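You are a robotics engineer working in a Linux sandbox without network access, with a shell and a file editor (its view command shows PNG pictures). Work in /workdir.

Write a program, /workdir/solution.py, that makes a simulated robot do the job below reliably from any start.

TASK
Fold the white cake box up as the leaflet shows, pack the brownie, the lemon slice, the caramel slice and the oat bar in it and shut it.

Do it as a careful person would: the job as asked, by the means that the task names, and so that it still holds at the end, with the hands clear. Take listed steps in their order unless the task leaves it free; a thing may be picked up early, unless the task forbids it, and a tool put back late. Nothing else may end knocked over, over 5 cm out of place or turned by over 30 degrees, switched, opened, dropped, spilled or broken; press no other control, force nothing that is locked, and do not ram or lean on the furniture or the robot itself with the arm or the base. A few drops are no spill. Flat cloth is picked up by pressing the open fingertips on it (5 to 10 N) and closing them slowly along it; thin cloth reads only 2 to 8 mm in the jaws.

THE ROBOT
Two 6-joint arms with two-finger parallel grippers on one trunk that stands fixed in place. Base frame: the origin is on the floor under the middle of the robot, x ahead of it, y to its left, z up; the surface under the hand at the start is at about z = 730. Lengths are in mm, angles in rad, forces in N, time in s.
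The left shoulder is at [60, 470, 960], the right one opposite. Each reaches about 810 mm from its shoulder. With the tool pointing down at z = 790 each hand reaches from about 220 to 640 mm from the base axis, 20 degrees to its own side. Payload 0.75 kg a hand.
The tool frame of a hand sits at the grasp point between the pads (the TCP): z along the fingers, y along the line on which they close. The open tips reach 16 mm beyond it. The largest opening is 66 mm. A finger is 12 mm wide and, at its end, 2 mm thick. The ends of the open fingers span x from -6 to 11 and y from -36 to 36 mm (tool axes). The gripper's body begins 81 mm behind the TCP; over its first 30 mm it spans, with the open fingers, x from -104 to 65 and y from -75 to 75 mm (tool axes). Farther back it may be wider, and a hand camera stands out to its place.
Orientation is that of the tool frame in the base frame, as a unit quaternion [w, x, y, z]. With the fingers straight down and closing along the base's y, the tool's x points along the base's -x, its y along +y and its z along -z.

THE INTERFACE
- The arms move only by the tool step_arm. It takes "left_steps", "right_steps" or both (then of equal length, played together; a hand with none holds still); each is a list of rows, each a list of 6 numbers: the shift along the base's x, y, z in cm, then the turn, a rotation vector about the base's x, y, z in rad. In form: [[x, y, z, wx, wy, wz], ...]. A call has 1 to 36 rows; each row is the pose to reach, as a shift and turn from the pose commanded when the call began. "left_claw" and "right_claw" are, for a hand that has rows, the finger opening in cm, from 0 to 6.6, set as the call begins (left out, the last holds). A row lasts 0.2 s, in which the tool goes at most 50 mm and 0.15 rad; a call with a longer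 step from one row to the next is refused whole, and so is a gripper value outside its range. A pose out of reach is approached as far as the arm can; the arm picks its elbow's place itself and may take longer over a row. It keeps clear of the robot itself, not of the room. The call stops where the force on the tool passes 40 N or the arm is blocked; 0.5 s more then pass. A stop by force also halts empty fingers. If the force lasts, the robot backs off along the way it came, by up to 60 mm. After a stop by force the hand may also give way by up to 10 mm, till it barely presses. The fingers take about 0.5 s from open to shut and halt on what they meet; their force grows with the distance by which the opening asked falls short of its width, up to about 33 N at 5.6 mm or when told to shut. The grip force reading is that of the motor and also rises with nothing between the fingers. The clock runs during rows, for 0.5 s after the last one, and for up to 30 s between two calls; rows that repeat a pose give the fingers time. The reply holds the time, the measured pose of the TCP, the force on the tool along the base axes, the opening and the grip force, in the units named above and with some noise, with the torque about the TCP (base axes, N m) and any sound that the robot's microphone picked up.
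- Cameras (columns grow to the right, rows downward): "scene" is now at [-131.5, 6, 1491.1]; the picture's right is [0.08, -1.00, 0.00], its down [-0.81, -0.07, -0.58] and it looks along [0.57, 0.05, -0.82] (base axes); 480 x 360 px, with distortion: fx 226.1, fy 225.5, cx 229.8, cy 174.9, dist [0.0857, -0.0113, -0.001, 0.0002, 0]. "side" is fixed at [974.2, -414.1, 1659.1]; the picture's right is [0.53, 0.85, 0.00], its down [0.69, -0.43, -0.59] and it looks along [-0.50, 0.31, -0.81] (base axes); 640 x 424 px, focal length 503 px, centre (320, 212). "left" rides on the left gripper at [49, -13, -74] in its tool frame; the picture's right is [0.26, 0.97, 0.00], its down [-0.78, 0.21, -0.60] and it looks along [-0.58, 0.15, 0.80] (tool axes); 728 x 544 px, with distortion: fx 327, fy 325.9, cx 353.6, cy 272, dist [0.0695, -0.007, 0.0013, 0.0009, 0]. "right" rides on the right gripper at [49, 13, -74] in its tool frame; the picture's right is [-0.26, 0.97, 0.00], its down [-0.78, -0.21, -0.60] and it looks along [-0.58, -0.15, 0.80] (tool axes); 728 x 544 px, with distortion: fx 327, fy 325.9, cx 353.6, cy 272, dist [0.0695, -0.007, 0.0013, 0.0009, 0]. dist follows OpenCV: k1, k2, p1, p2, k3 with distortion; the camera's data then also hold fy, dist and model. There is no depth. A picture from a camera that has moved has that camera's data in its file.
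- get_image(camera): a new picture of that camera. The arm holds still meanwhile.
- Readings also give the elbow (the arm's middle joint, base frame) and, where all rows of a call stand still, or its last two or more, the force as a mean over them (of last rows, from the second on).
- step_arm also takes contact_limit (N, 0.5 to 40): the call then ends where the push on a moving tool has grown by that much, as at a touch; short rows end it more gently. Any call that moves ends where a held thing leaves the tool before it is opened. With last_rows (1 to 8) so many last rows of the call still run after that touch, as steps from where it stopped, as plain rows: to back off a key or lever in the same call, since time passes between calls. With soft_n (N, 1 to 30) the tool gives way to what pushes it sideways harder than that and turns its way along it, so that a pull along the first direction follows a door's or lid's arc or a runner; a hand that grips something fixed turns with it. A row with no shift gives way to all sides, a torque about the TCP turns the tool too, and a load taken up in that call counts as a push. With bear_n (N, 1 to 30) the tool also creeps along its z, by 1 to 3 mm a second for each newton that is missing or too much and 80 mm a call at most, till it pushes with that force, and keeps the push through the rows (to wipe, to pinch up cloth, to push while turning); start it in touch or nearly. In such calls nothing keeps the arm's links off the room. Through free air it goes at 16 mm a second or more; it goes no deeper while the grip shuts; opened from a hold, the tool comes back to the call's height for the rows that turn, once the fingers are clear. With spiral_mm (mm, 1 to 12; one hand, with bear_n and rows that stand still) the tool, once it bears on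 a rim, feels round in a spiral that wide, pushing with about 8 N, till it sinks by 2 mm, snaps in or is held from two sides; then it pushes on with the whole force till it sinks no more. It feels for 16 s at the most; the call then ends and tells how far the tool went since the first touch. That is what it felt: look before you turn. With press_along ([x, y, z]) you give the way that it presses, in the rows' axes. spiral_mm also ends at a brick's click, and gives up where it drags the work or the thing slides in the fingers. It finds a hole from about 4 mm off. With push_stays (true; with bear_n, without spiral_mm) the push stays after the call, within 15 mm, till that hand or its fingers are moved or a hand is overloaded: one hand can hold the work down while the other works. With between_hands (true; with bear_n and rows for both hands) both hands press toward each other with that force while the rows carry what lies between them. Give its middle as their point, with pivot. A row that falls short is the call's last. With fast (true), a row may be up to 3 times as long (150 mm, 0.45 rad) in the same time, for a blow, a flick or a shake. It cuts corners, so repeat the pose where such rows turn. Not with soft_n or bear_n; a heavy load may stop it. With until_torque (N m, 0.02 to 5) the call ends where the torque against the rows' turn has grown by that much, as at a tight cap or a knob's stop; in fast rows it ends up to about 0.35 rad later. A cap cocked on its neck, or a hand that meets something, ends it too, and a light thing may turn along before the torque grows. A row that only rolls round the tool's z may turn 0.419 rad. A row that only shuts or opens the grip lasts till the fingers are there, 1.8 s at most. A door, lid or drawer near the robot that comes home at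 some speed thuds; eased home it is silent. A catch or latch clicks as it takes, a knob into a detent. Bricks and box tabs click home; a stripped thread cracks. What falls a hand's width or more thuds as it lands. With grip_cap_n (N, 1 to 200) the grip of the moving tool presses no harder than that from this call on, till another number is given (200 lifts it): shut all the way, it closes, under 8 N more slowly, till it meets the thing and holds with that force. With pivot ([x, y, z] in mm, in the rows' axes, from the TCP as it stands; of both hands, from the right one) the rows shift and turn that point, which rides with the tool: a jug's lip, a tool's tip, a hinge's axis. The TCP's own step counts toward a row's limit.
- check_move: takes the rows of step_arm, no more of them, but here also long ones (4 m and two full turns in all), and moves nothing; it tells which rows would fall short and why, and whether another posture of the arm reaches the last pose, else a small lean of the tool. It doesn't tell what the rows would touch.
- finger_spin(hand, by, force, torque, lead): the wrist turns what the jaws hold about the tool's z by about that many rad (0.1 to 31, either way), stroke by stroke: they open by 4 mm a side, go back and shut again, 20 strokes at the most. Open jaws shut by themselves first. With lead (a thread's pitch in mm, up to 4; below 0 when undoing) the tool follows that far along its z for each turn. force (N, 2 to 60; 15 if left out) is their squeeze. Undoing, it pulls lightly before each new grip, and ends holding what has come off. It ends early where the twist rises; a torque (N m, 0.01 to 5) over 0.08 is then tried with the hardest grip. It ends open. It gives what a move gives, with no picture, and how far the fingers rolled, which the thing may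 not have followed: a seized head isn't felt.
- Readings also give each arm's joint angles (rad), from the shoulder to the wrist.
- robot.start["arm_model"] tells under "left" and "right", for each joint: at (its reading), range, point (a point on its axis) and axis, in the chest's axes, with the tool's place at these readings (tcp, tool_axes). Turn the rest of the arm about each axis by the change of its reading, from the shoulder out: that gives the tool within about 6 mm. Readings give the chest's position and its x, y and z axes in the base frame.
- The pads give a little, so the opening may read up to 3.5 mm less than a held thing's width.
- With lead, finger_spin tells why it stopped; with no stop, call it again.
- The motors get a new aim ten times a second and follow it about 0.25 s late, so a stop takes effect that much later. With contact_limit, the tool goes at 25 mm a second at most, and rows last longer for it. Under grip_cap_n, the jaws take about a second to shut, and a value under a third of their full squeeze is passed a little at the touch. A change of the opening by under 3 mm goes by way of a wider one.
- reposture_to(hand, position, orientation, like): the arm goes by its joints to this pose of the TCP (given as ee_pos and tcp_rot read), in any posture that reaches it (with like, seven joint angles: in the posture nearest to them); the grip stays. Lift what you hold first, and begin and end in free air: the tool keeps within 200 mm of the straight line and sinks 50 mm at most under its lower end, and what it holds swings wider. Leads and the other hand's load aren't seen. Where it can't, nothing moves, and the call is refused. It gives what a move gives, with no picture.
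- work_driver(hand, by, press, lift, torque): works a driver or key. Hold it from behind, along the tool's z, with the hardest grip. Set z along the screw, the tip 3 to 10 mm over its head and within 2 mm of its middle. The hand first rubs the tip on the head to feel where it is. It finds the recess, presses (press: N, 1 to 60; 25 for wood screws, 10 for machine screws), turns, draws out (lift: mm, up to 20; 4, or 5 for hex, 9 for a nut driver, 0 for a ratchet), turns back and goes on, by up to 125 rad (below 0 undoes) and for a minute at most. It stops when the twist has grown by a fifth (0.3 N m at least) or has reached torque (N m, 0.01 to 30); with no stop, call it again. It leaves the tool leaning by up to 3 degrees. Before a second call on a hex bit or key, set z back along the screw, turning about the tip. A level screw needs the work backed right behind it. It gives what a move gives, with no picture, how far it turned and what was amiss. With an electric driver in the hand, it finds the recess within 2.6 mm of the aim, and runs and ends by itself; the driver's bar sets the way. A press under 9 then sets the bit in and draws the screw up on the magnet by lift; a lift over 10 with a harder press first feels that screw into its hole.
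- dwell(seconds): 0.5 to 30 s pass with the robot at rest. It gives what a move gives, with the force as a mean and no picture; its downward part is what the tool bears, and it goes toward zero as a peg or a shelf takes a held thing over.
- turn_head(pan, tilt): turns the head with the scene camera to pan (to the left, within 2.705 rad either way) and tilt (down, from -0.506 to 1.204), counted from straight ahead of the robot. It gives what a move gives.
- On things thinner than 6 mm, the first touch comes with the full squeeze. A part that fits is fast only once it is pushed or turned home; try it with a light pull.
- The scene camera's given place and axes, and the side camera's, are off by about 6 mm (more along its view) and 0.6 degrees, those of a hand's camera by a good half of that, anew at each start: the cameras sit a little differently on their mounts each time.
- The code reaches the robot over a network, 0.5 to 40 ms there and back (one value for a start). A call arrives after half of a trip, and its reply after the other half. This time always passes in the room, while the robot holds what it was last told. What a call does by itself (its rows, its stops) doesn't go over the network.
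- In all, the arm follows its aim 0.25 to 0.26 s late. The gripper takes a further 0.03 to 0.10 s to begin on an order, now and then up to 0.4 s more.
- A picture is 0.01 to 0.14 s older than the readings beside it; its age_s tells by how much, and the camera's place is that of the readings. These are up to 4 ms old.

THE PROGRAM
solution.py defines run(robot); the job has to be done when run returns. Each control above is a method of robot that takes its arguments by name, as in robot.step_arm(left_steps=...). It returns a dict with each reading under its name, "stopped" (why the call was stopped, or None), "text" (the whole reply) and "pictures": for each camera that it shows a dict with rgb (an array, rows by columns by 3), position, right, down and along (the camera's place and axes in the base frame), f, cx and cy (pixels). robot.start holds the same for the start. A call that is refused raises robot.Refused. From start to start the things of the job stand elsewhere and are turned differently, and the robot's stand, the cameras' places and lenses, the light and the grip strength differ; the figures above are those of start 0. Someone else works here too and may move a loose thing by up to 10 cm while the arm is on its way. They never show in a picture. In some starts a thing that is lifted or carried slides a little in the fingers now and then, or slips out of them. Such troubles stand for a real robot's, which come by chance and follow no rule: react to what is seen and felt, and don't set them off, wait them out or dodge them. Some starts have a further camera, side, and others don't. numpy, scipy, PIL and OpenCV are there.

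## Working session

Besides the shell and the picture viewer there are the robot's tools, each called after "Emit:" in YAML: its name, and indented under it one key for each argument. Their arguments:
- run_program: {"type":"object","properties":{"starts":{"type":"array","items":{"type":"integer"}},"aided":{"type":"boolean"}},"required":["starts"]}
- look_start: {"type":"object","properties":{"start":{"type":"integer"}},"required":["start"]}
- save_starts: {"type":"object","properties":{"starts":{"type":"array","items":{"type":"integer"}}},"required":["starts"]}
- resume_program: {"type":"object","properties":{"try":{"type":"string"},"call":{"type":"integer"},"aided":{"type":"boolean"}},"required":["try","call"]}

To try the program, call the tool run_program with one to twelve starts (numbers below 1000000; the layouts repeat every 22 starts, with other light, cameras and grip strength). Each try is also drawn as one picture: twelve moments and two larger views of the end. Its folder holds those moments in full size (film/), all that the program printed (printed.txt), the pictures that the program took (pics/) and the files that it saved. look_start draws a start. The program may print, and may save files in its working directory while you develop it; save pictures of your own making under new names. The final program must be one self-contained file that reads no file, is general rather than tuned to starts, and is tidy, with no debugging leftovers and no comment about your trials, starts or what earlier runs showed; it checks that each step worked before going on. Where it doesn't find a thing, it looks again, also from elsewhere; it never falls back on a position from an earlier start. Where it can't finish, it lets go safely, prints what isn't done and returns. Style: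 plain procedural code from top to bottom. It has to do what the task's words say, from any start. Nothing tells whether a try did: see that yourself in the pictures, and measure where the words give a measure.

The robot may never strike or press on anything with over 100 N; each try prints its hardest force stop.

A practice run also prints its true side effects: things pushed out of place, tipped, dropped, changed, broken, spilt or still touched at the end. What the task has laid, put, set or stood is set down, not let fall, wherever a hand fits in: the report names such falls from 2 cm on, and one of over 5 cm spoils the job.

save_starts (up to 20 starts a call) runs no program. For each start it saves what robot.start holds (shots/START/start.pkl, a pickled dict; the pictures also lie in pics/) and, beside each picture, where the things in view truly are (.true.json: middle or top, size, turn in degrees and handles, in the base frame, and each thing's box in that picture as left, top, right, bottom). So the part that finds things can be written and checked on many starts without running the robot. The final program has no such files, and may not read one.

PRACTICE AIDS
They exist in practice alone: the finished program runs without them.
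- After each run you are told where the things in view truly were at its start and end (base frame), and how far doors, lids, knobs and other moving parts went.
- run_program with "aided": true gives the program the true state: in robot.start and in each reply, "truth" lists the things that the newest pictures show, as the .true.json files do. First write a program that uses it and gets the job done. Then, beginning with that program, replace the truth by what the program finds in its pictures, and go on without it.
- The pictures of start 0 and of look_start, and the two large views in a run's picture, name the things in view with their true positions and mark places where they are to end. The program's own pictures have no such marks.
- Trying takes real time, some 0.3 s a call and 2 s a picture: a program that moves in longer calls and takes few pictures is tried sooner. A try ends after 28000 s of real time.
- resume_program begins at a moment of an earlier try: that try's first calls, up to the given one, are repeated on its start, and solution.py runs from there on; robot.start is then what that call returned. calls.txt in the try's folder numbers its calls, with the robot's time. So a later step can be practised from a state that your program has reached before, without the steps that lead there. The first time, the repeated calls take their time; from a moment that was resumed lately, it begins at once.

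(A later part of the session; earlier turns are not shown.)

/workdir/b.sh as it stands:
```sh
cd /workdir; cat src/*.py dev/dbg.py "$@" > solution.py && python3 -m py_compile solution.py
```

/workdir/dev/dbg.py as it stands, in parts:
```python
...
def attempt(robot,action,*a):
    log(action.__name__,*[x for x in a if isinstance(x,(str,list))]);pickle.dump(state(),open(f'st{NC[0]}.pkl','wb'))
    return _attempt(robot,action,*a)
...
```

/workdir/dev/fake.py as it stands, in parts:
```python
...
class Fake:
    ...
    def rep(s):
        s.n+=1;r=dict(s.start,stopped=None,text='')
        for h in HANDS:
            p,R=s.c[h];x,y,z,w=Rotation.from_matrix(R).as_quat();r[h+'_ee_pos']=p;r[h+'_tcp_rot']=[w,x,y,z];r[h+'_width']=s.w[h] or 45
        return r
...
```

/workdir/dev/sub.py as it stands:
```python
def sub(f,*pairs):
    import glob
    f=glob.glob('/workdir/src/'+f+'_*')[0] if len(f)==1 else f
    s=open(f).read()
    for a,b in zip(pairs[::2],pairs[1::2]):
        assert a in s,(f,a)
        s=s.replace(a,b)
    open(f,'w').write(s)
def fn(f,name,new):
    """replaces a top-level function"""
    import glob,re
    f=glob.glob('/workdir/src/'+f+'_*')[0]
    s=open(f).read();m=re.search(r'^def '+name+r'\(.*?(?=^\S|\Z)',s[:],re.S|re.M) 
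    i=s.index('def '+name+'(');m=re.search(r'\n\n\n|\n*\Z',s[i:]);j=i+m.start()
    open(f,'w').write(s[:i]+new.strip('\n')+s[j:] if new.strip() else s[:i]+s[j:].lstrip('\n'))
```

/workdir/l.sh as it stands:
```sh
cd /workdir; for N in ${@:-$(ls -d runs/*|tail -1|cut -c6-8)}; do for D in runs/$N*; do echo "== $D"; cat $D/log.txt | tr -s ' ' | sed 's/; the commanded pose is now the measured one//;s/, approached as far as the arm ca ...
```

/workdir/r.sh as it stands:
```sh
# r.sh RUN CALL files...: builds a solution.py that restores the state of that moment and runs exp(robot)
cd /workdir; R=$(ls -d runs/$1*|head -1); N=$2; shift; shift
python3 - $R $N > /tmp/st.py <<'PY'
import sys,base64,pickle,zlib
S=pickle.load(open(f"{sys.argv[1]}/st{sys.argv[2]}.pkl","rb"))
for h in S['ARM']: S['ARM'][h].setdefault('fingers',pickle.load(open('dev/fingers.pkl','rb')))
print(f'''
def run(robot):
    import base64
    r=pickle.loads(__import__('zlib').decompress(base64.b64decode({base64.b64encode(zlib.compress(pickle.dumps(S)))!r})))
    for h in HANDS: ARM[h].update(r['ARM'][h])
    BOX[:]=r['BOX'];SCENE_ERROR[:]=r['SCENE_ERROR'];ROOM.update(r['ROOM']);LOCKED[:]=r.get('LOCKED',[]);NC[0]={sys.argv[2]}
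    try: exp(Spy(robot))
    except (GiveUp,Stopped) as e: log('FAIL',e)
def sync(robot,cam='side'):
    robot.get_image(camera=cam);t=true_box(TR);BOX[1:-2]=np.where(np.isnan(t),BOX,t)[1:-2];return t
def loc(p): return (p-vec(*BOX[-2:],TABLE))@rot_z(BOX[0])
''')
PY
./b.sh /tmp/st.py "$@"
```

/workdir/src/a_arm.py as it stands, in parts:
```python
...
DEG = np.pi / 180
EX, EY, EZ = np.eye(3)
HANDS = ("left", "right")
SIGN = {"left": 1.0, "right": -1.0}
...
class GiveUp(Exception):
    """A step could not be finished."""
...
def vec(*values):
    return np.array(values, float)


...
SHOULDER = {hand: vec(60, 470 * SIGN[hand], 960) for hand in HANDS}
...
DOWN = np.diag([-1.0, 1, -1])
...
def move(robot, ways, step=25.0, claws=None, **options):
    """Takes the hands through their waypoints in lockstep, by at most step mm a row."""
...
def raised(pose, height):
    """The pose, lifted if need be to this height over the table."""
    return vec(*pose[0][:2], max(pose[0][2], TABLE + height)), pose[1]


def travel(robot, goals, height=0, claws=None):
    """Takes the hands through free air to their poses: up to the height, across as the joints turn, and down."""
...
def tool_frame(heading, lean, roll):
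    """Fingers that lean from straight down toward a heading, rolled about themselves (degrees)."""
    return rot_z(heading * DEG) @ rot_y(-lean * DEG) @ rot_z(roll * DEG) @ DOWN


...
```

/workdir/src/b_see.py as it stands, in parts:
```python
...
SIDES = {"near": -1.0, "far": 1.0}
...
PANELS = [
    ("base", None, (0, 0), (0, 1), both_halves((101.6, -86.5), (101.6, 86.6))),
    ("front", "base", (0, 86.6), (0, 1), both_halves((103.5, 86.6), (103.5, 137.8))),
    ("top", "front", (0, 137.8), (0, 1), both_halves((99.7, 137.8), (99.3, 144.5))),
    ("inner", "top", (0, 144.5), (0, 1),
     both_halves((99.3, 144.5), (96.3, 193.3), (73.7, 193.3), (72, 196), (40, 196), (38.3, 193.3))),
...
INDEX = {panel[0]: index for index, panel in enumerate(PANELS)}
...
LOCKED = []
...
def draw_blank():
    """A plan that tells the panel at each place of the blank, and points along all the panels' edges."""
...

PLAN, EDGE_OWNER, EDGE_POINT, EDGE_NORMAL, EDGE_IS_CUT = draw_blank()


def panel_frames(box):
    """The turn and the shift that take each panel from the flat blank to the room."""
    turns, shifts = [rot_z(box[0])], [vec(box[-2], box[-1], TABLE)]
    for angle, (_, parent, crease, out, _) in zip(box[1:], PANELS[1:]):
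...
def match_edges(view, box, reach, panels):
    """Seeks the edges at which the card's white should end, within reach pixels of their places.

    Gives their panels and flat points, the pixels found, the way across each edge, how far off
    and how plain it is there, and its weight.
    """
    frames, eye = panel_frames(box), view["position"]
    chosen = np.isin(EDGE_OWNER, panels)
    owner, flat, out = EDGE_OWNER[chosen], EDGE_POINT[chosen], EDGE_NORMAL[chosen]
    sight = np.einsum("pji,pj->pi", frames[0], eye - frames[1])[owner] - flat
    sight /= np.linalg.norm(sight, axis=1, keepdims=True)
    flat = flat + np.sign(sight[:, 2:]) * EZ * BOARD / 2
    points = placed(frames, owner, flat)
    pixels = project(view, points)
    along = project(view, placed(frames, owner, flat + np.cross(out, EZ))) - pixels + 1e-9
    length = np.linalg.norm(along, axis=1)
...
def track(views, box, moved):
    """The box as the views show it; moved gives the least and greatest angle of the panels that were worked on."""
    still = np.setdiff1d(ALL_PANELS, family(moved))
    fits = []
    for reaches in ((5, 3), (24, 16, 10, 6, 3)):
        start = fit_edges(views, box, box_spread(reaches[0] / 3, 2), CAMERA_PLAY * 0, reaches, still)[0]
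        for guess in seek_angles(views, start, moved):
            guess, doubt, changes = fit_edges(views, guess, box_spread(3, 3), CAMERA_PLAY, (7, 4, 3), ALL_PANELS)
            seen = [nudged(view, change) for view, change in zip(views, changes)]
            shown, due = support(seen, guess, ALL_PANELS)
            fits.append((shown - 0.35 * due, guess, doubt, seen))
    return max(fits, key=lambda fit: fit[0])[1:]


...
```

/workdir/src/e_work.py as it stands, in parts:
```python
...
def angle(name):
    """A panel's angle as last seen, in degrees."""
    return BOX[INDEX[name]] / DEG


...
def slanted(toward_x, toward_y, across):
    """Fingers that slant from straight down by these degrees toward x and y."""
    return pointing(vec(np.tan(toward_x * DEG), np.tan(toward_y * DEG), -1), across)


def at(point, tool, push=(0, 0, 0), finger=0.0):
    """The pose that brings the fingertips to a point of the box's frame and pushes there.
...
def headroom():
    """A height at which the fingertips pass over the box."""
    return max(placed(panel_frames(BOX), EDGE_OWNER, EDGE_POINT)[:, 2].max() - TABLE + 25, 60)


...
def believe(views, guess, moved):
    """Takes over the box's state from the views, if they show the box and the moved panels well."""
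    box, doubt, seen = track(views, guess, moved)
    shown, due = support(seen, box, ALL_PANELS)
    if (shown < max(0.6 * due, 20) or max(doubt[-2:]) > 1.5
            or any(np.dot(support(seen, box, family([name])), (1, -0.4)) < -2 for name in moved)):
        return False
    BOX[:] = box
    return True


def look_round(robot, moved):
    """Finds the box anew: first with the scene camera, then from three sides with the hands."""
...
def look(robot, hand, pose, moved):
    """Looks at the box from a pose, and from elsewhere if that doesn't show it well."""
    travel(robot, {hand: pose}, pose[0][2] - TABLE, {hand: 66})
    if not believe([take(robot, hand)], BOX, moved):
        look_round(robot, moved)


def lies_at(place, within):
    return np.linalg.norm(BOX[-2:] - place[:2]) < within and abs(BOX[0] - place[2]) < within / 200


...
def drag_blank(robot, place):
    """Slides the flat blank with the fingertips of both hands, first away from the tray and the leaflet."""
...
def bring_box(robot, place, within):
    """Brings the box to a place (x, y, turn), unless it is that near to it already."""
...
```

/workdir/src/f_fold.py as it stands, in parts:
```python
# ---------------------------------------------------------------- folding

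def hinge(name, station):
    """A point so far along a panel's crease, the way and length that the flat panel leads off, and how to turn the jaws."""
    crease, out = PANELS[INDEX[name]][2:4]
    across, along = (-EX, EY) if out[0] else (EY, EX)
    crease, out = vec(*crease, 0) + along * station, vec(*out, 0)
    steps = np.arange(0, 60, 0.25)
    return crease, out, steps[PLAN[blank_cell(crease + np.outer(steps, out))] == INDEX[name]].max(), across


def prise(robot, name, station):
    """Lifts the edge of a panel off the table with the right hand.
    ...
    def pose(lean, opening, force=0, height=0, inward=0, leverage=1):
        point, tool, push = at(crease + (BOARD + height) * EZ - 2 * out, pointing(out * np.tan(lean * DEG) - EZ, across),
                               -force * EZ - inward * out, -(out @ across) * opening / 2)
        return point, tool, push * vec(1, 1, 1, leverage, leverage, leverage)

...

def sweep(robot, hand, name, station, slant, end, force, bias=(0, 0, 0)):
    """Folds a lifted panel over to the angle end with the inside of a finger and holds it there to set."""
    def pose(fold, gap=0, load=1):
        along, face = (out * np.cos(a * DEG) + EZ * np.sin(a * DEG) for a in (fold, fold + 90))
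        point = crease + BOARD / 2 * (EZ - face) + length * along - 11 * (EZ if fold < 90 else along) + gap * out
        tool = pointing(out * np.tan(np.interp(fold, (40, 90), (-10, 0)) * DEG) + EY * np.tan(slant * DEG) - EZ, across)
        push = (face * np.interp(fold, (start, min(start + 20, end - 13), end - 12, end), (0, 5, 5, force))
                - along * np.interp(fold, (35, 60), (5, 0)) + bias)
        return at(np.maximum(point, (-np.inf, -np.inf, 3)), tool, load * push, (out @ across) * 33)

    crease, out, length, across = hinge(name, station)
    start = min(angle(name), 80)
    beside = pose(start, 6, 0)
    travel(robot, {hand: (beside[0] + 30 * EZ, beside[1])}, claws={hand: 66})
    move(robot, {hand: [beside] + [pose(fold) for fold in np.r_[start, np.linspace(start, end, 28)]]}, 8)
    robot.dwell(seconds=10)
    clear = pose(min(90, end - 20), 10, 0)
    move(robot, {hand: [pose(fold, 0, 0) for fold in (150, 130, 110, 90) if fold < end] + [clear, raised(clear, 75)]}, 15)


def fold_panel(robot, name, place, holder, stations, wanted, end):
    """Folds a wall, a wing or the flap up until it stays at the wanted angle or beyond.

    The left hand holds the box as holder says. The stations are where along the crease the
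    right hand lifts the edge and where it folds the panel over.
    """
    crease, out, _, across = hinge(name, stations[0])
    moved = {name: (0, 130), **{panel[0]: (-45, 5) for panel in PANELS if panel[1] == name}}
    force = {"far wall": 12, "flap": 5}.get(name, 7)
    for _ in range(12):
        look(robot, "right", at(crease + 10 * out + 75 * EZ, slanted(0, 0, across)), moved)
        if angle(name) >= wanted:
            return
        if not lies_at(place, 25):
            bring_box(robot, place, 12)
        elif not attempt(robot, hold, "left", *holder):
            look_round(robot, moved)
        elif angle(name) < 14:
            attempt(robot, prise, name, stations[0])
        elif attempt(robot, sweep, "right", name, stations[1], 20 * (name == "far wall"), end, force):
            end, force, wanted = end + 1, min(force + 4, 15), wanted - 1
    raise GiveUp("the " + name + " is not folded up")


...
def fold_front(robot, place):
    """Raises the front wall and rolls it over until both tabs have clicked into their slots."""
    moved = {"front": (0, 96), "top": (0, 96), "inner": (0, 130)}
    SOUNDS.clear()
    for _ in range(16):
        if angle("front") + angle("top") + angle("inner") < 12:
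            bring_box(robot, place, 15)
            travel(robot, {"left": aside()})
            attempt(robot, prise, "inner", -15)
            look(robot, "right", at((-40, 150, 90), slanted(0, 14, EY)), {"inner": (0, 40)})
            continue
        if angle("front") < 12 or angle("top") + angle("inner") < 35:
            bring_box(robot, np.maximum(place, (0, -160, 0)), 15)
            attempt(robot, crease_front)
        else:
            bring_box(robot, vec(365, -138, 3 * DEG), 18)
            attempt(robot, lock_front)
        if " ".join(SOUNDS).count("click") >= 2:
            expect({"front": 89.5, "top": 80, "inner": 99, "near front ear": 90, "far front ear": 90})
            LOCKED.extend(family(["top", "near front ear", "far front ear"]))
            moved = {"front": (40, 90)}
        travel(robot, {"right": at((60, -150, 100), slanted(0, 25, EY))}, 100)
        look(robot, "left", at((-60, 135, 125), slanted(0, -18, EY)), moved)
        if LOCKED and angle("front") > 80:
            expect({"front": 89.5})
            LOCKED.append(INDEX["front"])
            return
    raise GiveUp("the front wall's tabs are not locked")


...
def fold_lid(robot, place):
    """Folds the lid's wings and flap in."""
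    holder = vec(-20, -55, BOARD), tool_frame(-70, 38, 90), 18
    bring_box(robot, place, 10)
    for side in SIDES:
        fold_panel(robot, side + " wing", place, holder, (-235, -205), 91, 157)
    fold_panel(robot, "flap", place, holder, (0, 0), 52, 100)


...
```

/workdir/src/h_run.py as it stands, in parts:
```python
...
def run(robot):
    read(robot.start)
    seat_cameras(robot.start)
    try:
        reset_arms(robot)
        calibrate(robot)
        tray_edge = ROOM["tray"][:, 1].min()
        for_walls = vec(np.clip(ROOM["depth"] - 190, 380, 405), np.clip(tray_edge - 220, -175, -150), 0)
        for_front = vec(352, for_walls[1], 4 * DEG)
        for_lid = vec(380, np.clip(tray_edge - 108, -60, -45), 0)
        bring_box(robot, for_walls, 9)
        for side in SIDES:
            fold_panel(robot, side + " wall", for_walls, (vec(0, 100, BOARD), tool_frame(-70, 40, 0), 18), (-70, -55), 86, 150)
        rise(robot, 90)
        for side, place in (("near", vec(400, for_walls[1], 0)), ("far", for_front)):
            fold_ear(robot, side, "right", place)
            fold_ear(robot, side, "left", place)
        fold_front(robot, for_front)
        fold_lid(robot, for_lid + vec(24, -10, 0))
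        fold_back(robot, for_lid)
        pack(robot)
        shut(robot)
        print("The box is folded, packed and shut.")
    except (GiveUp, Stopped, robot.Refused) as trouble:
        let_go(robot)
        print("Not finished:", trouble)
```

View /tmp/s.png

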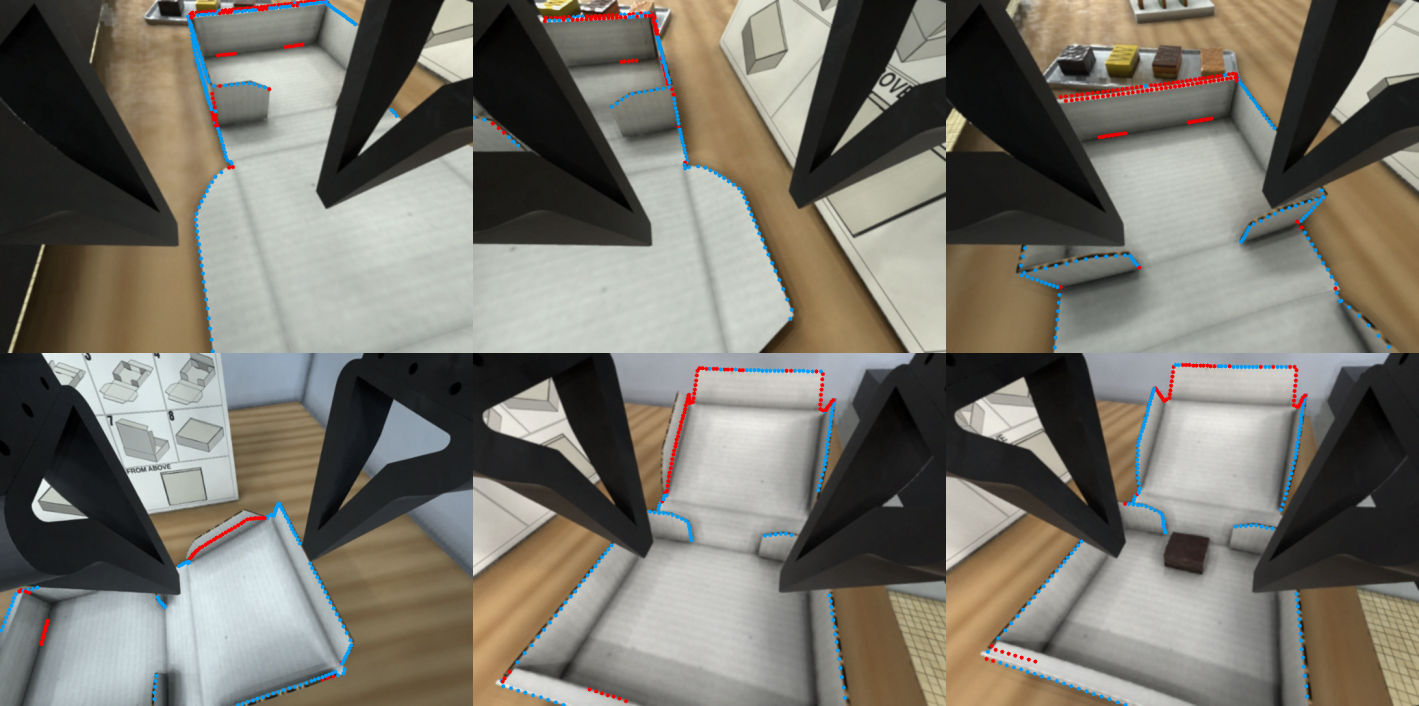

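```bash
cd /workdir && cat > /tmp/e.py <<'E'
import sys;sys.path.insert(0,'dev')
from sub import *
sub('b','fits.append((shown - 0.35 * due, guess, doubt, seen))','fits.append((shown - 0.35 * due - 4 * abs(guess - box)[:-2].sum(), guess, doubt, seen))',
'''EDGE_IS_CUT = draw_blank()
''','''EDGE_IS_CUT = draw_blank()

# The edges that the locked front wall hides: those of its inside, of its ears and of the slots.
EDGE_IS_TUCKED = (np.isin(EDGE_OWNER, [INDEX[name] for name in ("inner", "near front ear", "far front ear")])
                  | (EDGE_OWNER == 0) & (abs(EDGE_POINT[:, 1] - 79.4) < 3))
''',
'chosen = np.isin(EDGE_OWNER, panels)','chosen = np.isin(EDGE_OWNER, panels) & ~(EDGE_IS_TUCKED & bool(LOCKED))')
sub('e','max(0.6 * due, 20)','max(0.52 * due, 20)')
sub('f','"top": 80, "inner": 99','"top": 86, "inner": 93.5',
'''# ---------------------------------------------------------------- folding

''','''# ---------------------------------------------------------------- folding

# The panels that are simply folded up: where the right hand looks from, where along the crease it
# lifts the edge and where it folds, the angle that should stay, the angle to fold to, and the force.
FOLDS = {"near wall": ((-112, -70, 75), -70, -55, 86, 150, 7),
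         "far wall": ((112, -70, 75), -70, -55, 86, 150, 12),
         "near wing": ((-107, -235, 75), -235, -205, 91, 157, 7),
         "far wing": ((107, -235, 75), -235, -205, 91, 157, 7),
         "flap": ((-35, -275, 115), 0, 0, 52, 100, 5)}


''',
'''holder, (-235, -205), 91, 157)''','holder)','''holder, (0, 0), 52, 100)''','holder)')
fn('f','fold_panel','''
def fold_panel(robot, name, place, holder):
    """Folds a wall, a wing or the flap up until it stays there; the left hand holds the box as holder says."""
    eye, lift_at, fold_at, wanted, end, force = FOLDS[name]
    moved = {name: (0, 130), **{panel[0]: (-45, 5) for panel in PANELS if panel[1] == name}}
    swept_from = -90
    for _ in range(14):
        look(robot, "right", at(eye, slanted(0, 0, hinge(name, 0)[3])), moved)
        if abs(angle(name) - swept_from) < 5 and swept_from < 45:
            look_round(robot, moved)
        if angle(name) >= wanted:
            return
        if not lies_at(place, 25):
            bring_box(robot, place, 12)
        elif not attempt(robot, hold, "left", *holder):
            look_round(robot, moved)
        elif angle(name) < max(14, min(swept_from + 3, 25)):
            attempt(robot, prise, name, lift_at)
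        elif attempt(robot, sweep, name, fold_at, end, force):
            swept_from, end, force, wanted = angle(name), end + 1, min(force + 4, 15), wanted - 1
    raise GiveUp("the " + name + " is not folded up")
''')
sub('f','''def sweep(robot, hand, name, station, slant, end, force, bias=(0, 0, 0)):
    """Folds a lifted panel over to the angle end with the inside of a finger''','''def sweep(robot, name, station, end, force):
    """Folds a lifted panel over to the angle end with the inside of a right finger''',
'''(5, 0)) + bias)''','''(5, 0)))''','''    start = min(angle(name), 80)
''','''    start, slant = min(angle(name), 80), 20 * (name == "far wall")
''','''travel(robot, {hand: (beside[0] + 30 * EZ, beside[1])}, claws={hand: 66})
    move(robot, {hand: [beside]''','''travel(robot, {"right": (beside[0] + 30 * EZ, beside[1])}, claws={"right": 66})
    move(robot, {"right": [beside]''','''move(robot, {hand: [pose(fold, 0, 0) for fold in (150, 130, 110, 90) if fold < end] + [clear, raised(clear, 75)]}, 15)''',
'''move(robot, {"right": [pose(fold, 0, 0) for fold in (150, 130, 110, 90) if fold < end] + [clear, raised(clear, 75)]}, 15)''',
'''    for side in SIDES:
        fold_panel(robot, side + " wing", place, holder)
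    fold_panel(robot, "flap", place, holder)''','''    for name in ("near wing", "far wing", "flap"):
        fold_panel(robot, name, place, holder)''')
sub('h',', 18), (-70, -55), 86, 150)',', 18))')
E
python3 /tmp/e.py; grep -n "^ *5[01]" runs/095_start222/calls.txt | cut -c1-400; cat > dev/x8.py <<'E'
def exp(robot):
    TRACE.extend(HANDS)
    global play
    _p=play
    def play(robot,paths,claws=None,**k):
        n=len(list(paths.values())[0])
        if n<22 or len(list(paths.values())[0][-1])<3 or list(paths.values())[0][-1][2][2]>-1: return _p(robot,paths,claws,**k)
        for i in range(0,n,4): _p(robot,{h:p[i:i+4] for h,p in paths.items()},claws,**k)
    drag_blank(robot,vec(405,-150,0))
    look(robot, "right", at((0, -90, headroom() + 20), slanted(0, 0, -EX)), {})
E
./r.sh 095_start222 48 dev/x8.py
```

```text
50:50 128.6 s step_arm
51:51 132.1 s step_arm
```

Emit:
resume_program:
  try: "095_start222"
  call: 48
  aided: true

```text
start 222: the program ran to its end; ended at 131 s after 6 calls; force stops 1, the hardest at 40 N; side effects: bake box front is still touched; bake box lid is still touched; picture: runs/102_start222/film.png
truly, at the start (base frame, mm): white cake box middle [279.0, -75.0, 731.0], turned 172.0 degrees; brownie middle [284.0, 217.0, 746.0], turned -106.0 degrees; white cake box inside top [279.0, -76.0, 733.0], turned 172.0 degrees; lemon slice middle [354.0, 201.0, 744.0], turned -111.0 degrees; caramel slice middle [423.0, 180.0, 745.0], turned -113.0 degrees; oat bar middle [489.0, 151.0, 745.0], turned -107.0 degrees; chimney biscuit middle [418.0, 428.0, 766.0], turned -90.0 degrees; forked tree biscuit middle [466.0, 428.0, 776.0], turned -90.0 degrees; forked tree biscuit middle [514.0, 428.0, 776.0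], turned -90.0 degrees; small steel tray middle [387.0, 187.0, 735.0], turned -109.0 degrees; fence biscuit middle [418.0, 513.0, 760.0], turned -90.0 degrees; snowman biscuit middle [466.0, 513.0, 775.0], turned -90.0 degrees; pointed tree biscuit middle [514.0, 513.0, 781.0], turned -90.0 degrees; small biscuit holder middle [490.0, 513.0, 739.0], turned -90.0 degrees; ridge biscuit middle [562.0, 513.0, 766.0], turned -90.0 degrees; fence biscuit middle [418.0, 598.0, 760.0], turned -90.0 degrees
truly, at the end (base frame, mm): white cake box middle [291.0, -148.0, 732.0], turned 175.0 degrees; brownie middle [284.0, 217.0, 746.0], turned -106.0 degrees; white cake box inside top [291.0, -149.0, 733.0], turned 175.0 degrees; lemon slice middle [354.0, 201.0, 744.0], turned -111.0 degrees; caramel slice middle [423.0, 180.0, 745.0], turned -113.0 degrees; oat bar middle [489.0, 151.0, 745.0], turned -107.0 degrees; white cake box front wall middle [301.0, -36.0, 731.0], turned to 0.0 degrees (shut 90.0, open 0.0); white cake box wall top middle [304.0, -7.0, 732.0], turned to 0.5 degrees (shut 90.0, open 0.0); white cake box inner wall middle [307.0, 21.0, 732.0], turned to -0.0 degrees (shut 90.0, open 0.0); white cake box lid middle [270.0, -366.0, 732.0], turned to 0.0 degrees (shut 90.0, open 0.0); white cake box left lid wing middle [386.0, -380.0, 732.0], turned to 0.4 degrees (shut 90.0, open 0.0); white cake box back wall middle [280.0, -259.0, 732.0], turned to -0.0 degrees (shut 90.0, open 0.0); white cake box left front ear middle [428.0, -48.0, 732.0], turned to 0.1 degrees (shut 90.0, open 0.0); white cake box left back ear middle [407.0, -271.0, 732.0], turned to 0.0 degrees (shut 90.0, open 0.0); white cake box lid flap middle [261.0, -468.0, 732.0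], turned to 0.5 degrees (shut 90.0, open 0.0); white cake box left side middle [417.0, -160.0, 732.0], turned to 0.1 degrees (shut 90.0, open 0.0)
truly, parts that move: white cake box left lid wing turns from 90 (shut) to 0 (open) degrees: 0 at the start, 0 to 0.4 on the way, 0.4 at the end; white cake box lid flap turns from 90 (shut) to 0 (open) degrees: 0 at the start, 0 to 0.5 on the way, 0.5 at the end; white cake box inner wall turns from 90 (shut) to 0 (open) degrees: -0 at the start, -0 to -0 on the way, -0 at the end; white cake box wall top turns from 90 (shut) to 0 (open) degrees: -0 at the start, -0 to 0.5 on the way, 0.5 at the end; white cake box front wall turns from 90 (shut) to 0 (open) degrees: -0 at the start, -0.1 to -0 on the way, 0 at the end; white cake box left front ear turns from 90 (shut) to 0 (open) degrees: -0 at the start, -0 to 0.1 on the way, 0.1 at the end; white cake box right front ear turns from 90 (shut) to 0 (open) degrees: -0 at the start, -0 to -0 on the way, -0 at the end; white cake box left side turns from 90 (shut) to 0 (open) degrees: 0 at the start, 0 to 0.1 on the way, 0.1 at the end
```

```bash
cd /workdir && ./l.sh
```

```text
== runs/102_start222
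49: l [327. 44.7 11. ] w0.0 g16.5 F[ 0.7 -1.6 2.2] r [ 311.7 -246.5 11.5] w0.0 g16.8 F[1.6 0.1 2.3]
50: l [329.7 44.3 3.5] w0.0 g16.4 F[-3.2 4.1 13.5] r [ 312.3 -246.5 2.2] w0.0 g16.8 F[-5.4 -6.9 17. ]
51: l [334.1 27.2 3.5] w0.0 g16.7 F[-3. 11.1 16.2] r [ 314.2 -266.1 2.5] w0.0 g16.4 F[2.3 5.7 3.6]
52: l [335.5 -3.5 3.6] w0.0 g16.7 F[-1.4 12.7 13.2] r [ 319.2 -299. 2.6] w0.0 g16.3 F[2.2 4.5 6.5]
53: l [334.5 -25.8 3.5] w0.0 g16.4 F[-1.9 8.7 16.1] r [ 323.4 -320.7 2.8] w0.0 g16.5 F[-12. -0.6 24.3]
54: STOP stopped in row 3 (right hand): the force on the tool passed its limit at 40 N (the readings are from after the stop); the commanded pose is now the me
54: l [337.7 -29. 4.1] w0.0 g16.7 F[-1.1 2.7 0.4] r [ 333.6 -323.3 3.5] w0.0 g0.0 F[ 2.9 0.7 -0.1]
54: FAIL stopped in row 3 (right hand): the force on the tool passed its limit at 40 N (the readings are from after the stop)
```

```bash
cd /workdir && cat > /tmp/e.py <<'E'
import sys;sys.path.insert(0,'dev')
from sub import *
fn('e','pressing','''
def pressing(hand, spot, height, push=(0, 0, 0)):
    """A pose for shut fingers on or over a spot of the blank, leaning as far as the arm's reach asks.

    Near its shoulder the arm is stiff, and the push is eased.
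    """
    point = at((*spot, height), DOWN)[0]
    away = (point - SHOULDER[hand])[:2]
    lean = np.arcsin(np.clip((np.linalg.norm(away) - 520) / 216, 0, 0.68)) / DEG
    share = np.interp(np.linalg.norm(away), (300, 450), (0.55, 1))
    return point, tool_frame(np.arctan2(*away[::-1]) / DEG, lean, 80 * SIGN[hand]), np.r_[push, 0, 0, 0] * share
''')
E
python3 /tmp/e.py; ./r.sh 095_start222 48 dev/x8.py
```

```text
(no output)
```

Emit:
resume_program:
  try: "095_start222"
  call: 48
  aided: true

```text
start 222: the program ran to its end; ended at 145 s after 13 calls; force stops 0; side effects: none; picture: runs/103_start222/film.png
truly, at the start (base frame, mm): white cake box middle [279.0, -75.0, 731.0], turned 172.0 degrees; brownie middle [284.0, 217.0, 746.0], turned -106.0 degrees; white cake box inside top [279.0, -76.0, 733.0], turned 172.0 degrees; lemon slice middle [354.0, 201.0, 744.0], turned -111.0 degrees; caramel slice middle [423.0, 180.0, 745.0], turned -113.0 degrees; oat bar middle [489.0, 151.0, 745.0], turned -107.0 degrees; chimney biscuit middle [418.0, 428.0, 766.0], turned -90.0 degrees; forked tree biscuit middle [466.0, 428.0, 776.0], turned -90.0 degrees; forked tree biscuit middle [514.0, 428.0, 776.0], turned -90.0 degrees; small steel tray middle [387.0, 187.0, 735.0], turned -109.0 degrees; fence biscuit middle [418.0, 513.0, 760.0], turned -90.0 degrees; snowman biscuit middle [466.0, 513.0, 775.0], turned -90.0 degrees; pointed tree biscuit middle [514.0, 513.0, 781.0], turned -90.0 degrees; small biscuit holder middle [490.0, 513.0, 739.0], turned -90.0 degrees; ridge biscuit middle [562.0, 513.0, 766.0], turned -90.0 degrees; fence biscuit middle [418.0, 598.0, 760.0], turned -90.0 degrees
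truly, at the end (base frame, mm): white cake box middle [391.0, -157.0, 732.0], turned 179.0 degrees; brownie middle [284.0, 217.0, 746.0], turned -106.0 degrees; white cake box inside top [391.0, -158.0, 733.0], turned 179.0 degrees; lemon slice middle [354.0, 201.0, 744.0], turned -111.0 degrees; caramel slice middle [423.0, 180.0, 745.0], turned -113.0 degrees; oat bar middle [489.0, 151.0, 745.0], turned -107.0 degrees; white cake box wall top middle [394.0, -16.0, 732.0], turned to 0.8 degrees (shut 90.0, open 0.0); white cake box front wall middle [394.0, -44.0, 732.0], turned to -0.0 degrees (shut 90.0, open 0.0); white cake box back wall middle [389.0, -269.0, 732.0], turned to -0.0 degrees (shut 90.0, open 0.0); white cake box inner wall middle [395.0, 13.0, 732.0], turned to -0.0 degrees (shut 90.0, open 0.0); white cake box left front ear middle [521.0, -47.0, 732.0], turned to 0.1 degrees (shut 90.0, open 0.0); white cake box left back ear middle [516.0, -271.0, 732.0], turned to 0.0 degrees (shut 90.0, open 0.0); white cake box lid middle [387.0, -376.0, 731.0], turned to 0.0 degrees (shut 90.0, open 0.0); white cake box right back ear middle [262.0, -266.0, 732.0], turned to 0.0 degrees (shut 90.0, open 0.0); white cake box left side middle [518.0, -159.0, 732.0], turned to 0.1 degrees (shut 90.0, open 0.0); white cake box right side middle [264.0, -154.0, 732.0], turned to 0.0 degrees (shut 90.0, open 0.0)
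truly, parts that move: white cake box left lid wing turns from 90 (shut) to 0 (open) degrees: 0 at the start, 0 to 0.4 on the way, 0.4 at the end; white cake box lid flap turns from 90 (shut) to 0 (open) degrees: 0 at the start, 0 to 0.6 on the way, 0.6 at the end; white cake box front wall turns from 90 (shut) to 0 (open) degrees: -0 at the start, -0.1 to -0 on the way, -0 at the end; white cake box wall top turns from 90 (shut) to 0 (open) degrees: -0 at the start, -0 to 0.8 on the way, 0.8 at the end; white cake box inner wall turns from 90 (shut) to 0 (open) degrees: -0 at the start, -0 to -0 on the way, -0 at the end; white cake box lid turns from 90 (shut) to 0 (open) degrees: 0 at the start, 0 to 0.1 on the way, 0 at the end; white cake box back wall turns from 90 (shut) to 0 (open) degrees: -0 at the start, -0.1 to -0 on the way, -0 at the end; white cake box left front ear turns from 90 (shut) to 0 (open) degrees: -0 at the start, -0 to 0.1 on the way, 0.1 at the end
```

```bash
cd /workdir && ./l.sh; ./b.sh; python3 dev/fake.py 17 2 3 0 9
```

```text
== runs/103_start222
49: l [326.6 45.4 10.9] w0.0 g16.5 F[ 0.4 -0.9 2.1] r [ 311.8 -247. 11.3] w0.0 g16.8 F[ 1.8 -0.1 2.3]
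50: l [330.4 45.4 3.6] w0.0 g16.4 F[-5.4 9. 14.9] r [ 312.9 -245.1 2.3] w0.0 g16.8 F[-2.6 -4.1 9.9]
51: l [334.5 28.4 3.4] w0.0 g16.8 F[-3. 11.3 16. ] r [ 314.9 -266.5 2.5] w0.0 g16.4 F[2.4 4. 2.6]
52: l [335.5 -2.2 3.6] w0.0 g16.8 F[-1.6 13.5 14. ] r [ 320.1 -298.3 2.5] w0.0 g16.3 F[2.8 2.5 2.9]
53: l [334.4 -26.7 3.5] w0.0 g16.4 F[ 0.3 4.3 18. ] r [ 324.6 -322.1 2.9] w0.0 g16.5 F[-9.3 -2.1 15.6]
54: l [346.9 -34.4 3.5] w0.0 g16.7 F[-4.4 4.1 16.7] r [ 356. -328.2 2.9] w0.0 g16.6 F[-12.9 -6.1 20.1]
55: l [374.1 -36.8 3.5] w0.0 g16.9 F[-6.7 5.3 13.7] r [ 391.4 -326.7 2.9] w0.0 g16.6 F[-11.7 -5.7 18.5]
56: l [404.4 -37.2 3.6] w0.0 g16.6 F[-6.2 3.8 13.2] r [ 424.6 -325.1 3. ] w0.0 g17.1 F[-8.9 -4.4 12.5]
57: l [433.4 -34.9 3.8] w0.0 g17.0 F[-8.7 5. 11.9] r [ 455.9 -321.9 3.1] w0.0 g16.6 F[-11.1 -2.3 12.2]
58: l [434.7 -34.8 3.6] w0.0 g16.6 F[ 0.2 -6.6 11.6] r [ 457.7 -322. 3. ] w0.0 g16.1 F[-5.8 -3.2 11.6]
59: l [439.2 -29.9 69.2] w0.0 g16.4 F[ 0. -0.7 -3.8] r [ 454.6 -318.1 69.9] w0.0 g16.7 F[-1.2 -1.5 -4.1]
60: l [440.1 -31. 72.5] w0.0 g16.7 F[ 0.5 -0.7 -3.1] r [ 405.2 -241. 80.3] w65.7 g0.1 F[ 4.5 2.9 -2.4]
61: see th=-1 F=-2 T=2 I=2 B=0 L=0 Fl=0 Sn=0 Efn=0 Ebn=-2 Wn=0 Sf=0 Eff=-0 Ebf=0 Wf=-0 x=397 y=-151 | err x+6 y+6Traceback (most recent call last):
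  File "/workdir/dev/fake.py", line 63, in <module>
    f=Fake(i);G['run'](f);print(i,'dry',f.n,f.rows,G['LOG'][-1])
              ~~~~~~~~^^^
  File "solution.py", line 1596, in run
    def run(robot): _run(Spy(robot))
                    ~~~~^^^^^^^^^^^^
  File "solution.py", line 1529, in run
    fold_lid(robot, for_lid + vec(24, -10, 0))
    ~~~~~~~~^^^^^^^^^^^^^^^^^^^^^^^^^^^^^^^^^^
  File "solution.py", line 1261, in fold_lid
    fold_panel(robot, name, place, holder)
    ~~~~~~~~~~^^^^^^^^^^^^^^^^^^^^^^^^^^^^
  File "solution.py", line 1091, in fold_panel
    look(robot, "right", at(eye, slanted(0, 0, hinge(name, 0)[3])), moved)
                                               ~~~~~^^^^^^^^^
  File "solution.py", line 1037, in hinge
    return crease, out, steps[PLAN[blank_cell(crease + np.outer(steps, out))] == INDEX[name]].max(), across
                        ~~~~~~~~~~~~~~~~~~~~~~~~~~~~~~~~~~~~~~~~~~~~~~~~~~~~~~~~~~~~~~~~~~~~~~~~~^^
    return umr_maximum(a, axis, None, out, keepdims, initial, where)
ValueError: zero-size array to reduction operation maximum which has no identity
```

```bash
cd /workdir && sed -i 's/hinge(name, 0)\[3\]/hinge(name, lift_at)[3]/' src/f_fold.py; ./b.sh; python3 dev/fake.py 17 2 3 0 9
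```

```text
17 dry 292 2343 292: Not finished: the brownie is not in the fingers
2 dry 278 2233 570: Not finished: the oat bar is not in the fingers
3 dry 278 2209 848: Not finished: the brownie is not in the fingers
0 dry 278 2220 1126: Not finished: the oat bar is not in the fingers
9 dry 278 2216 1404: Not finished: the oat bar is not in the fingers
left low drag_blank<bring_box -14.34 17
left low hold<fold_panel 1.25 17
gap sweep<fold_panel -25.95 9
right roll push_ear<fold_ear 2.92 17
left reach push_ear<fold_ear 573.59 17
gap lock_front<fold_front -8.51 9
left reach move_cake<pack 583.69 0
left reach let_go 598.8 17
right reach prise<fold_front 574.09 9
right reach look<fold_front 578.73 9
left reach roll_front<lock_front 572.14 9
```

```bash
cd /workdir && sed -i "s/r\[h+'_width'\]=s.w\[h\] or 45/r[h+'_width']=s.w[h] or 45;r[h+'_grip_force']=5/" dev/fake.py; python3 dev/fake.py 17 10 16 | tail -14
```

```text
10 dry 350 2940 714: The box is folded, packed and shut.
16 dry 350 2921 1064: The box is folded, packed and shut.
left low drag_blank<bring_box -14.34 17
left low hold<fold_panel 1.25 17
gap sweep<fold_panel -25.95 16
right roll push_ear<fold_ear 2.92 17
left reach push_ear<fold_ear 573.59 17
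gap lock_front<fold_front -8.51 16
left reach move_cake<pack 590.25 16
left reach cakes_in_box<pack 593.05 16
left reach hold<hold_front 579.57 17
right reach prise<fold_front 574.09 16
right reach look<fold_front 578.73 16
left reach roll_front<lock_front 572.14 16
```

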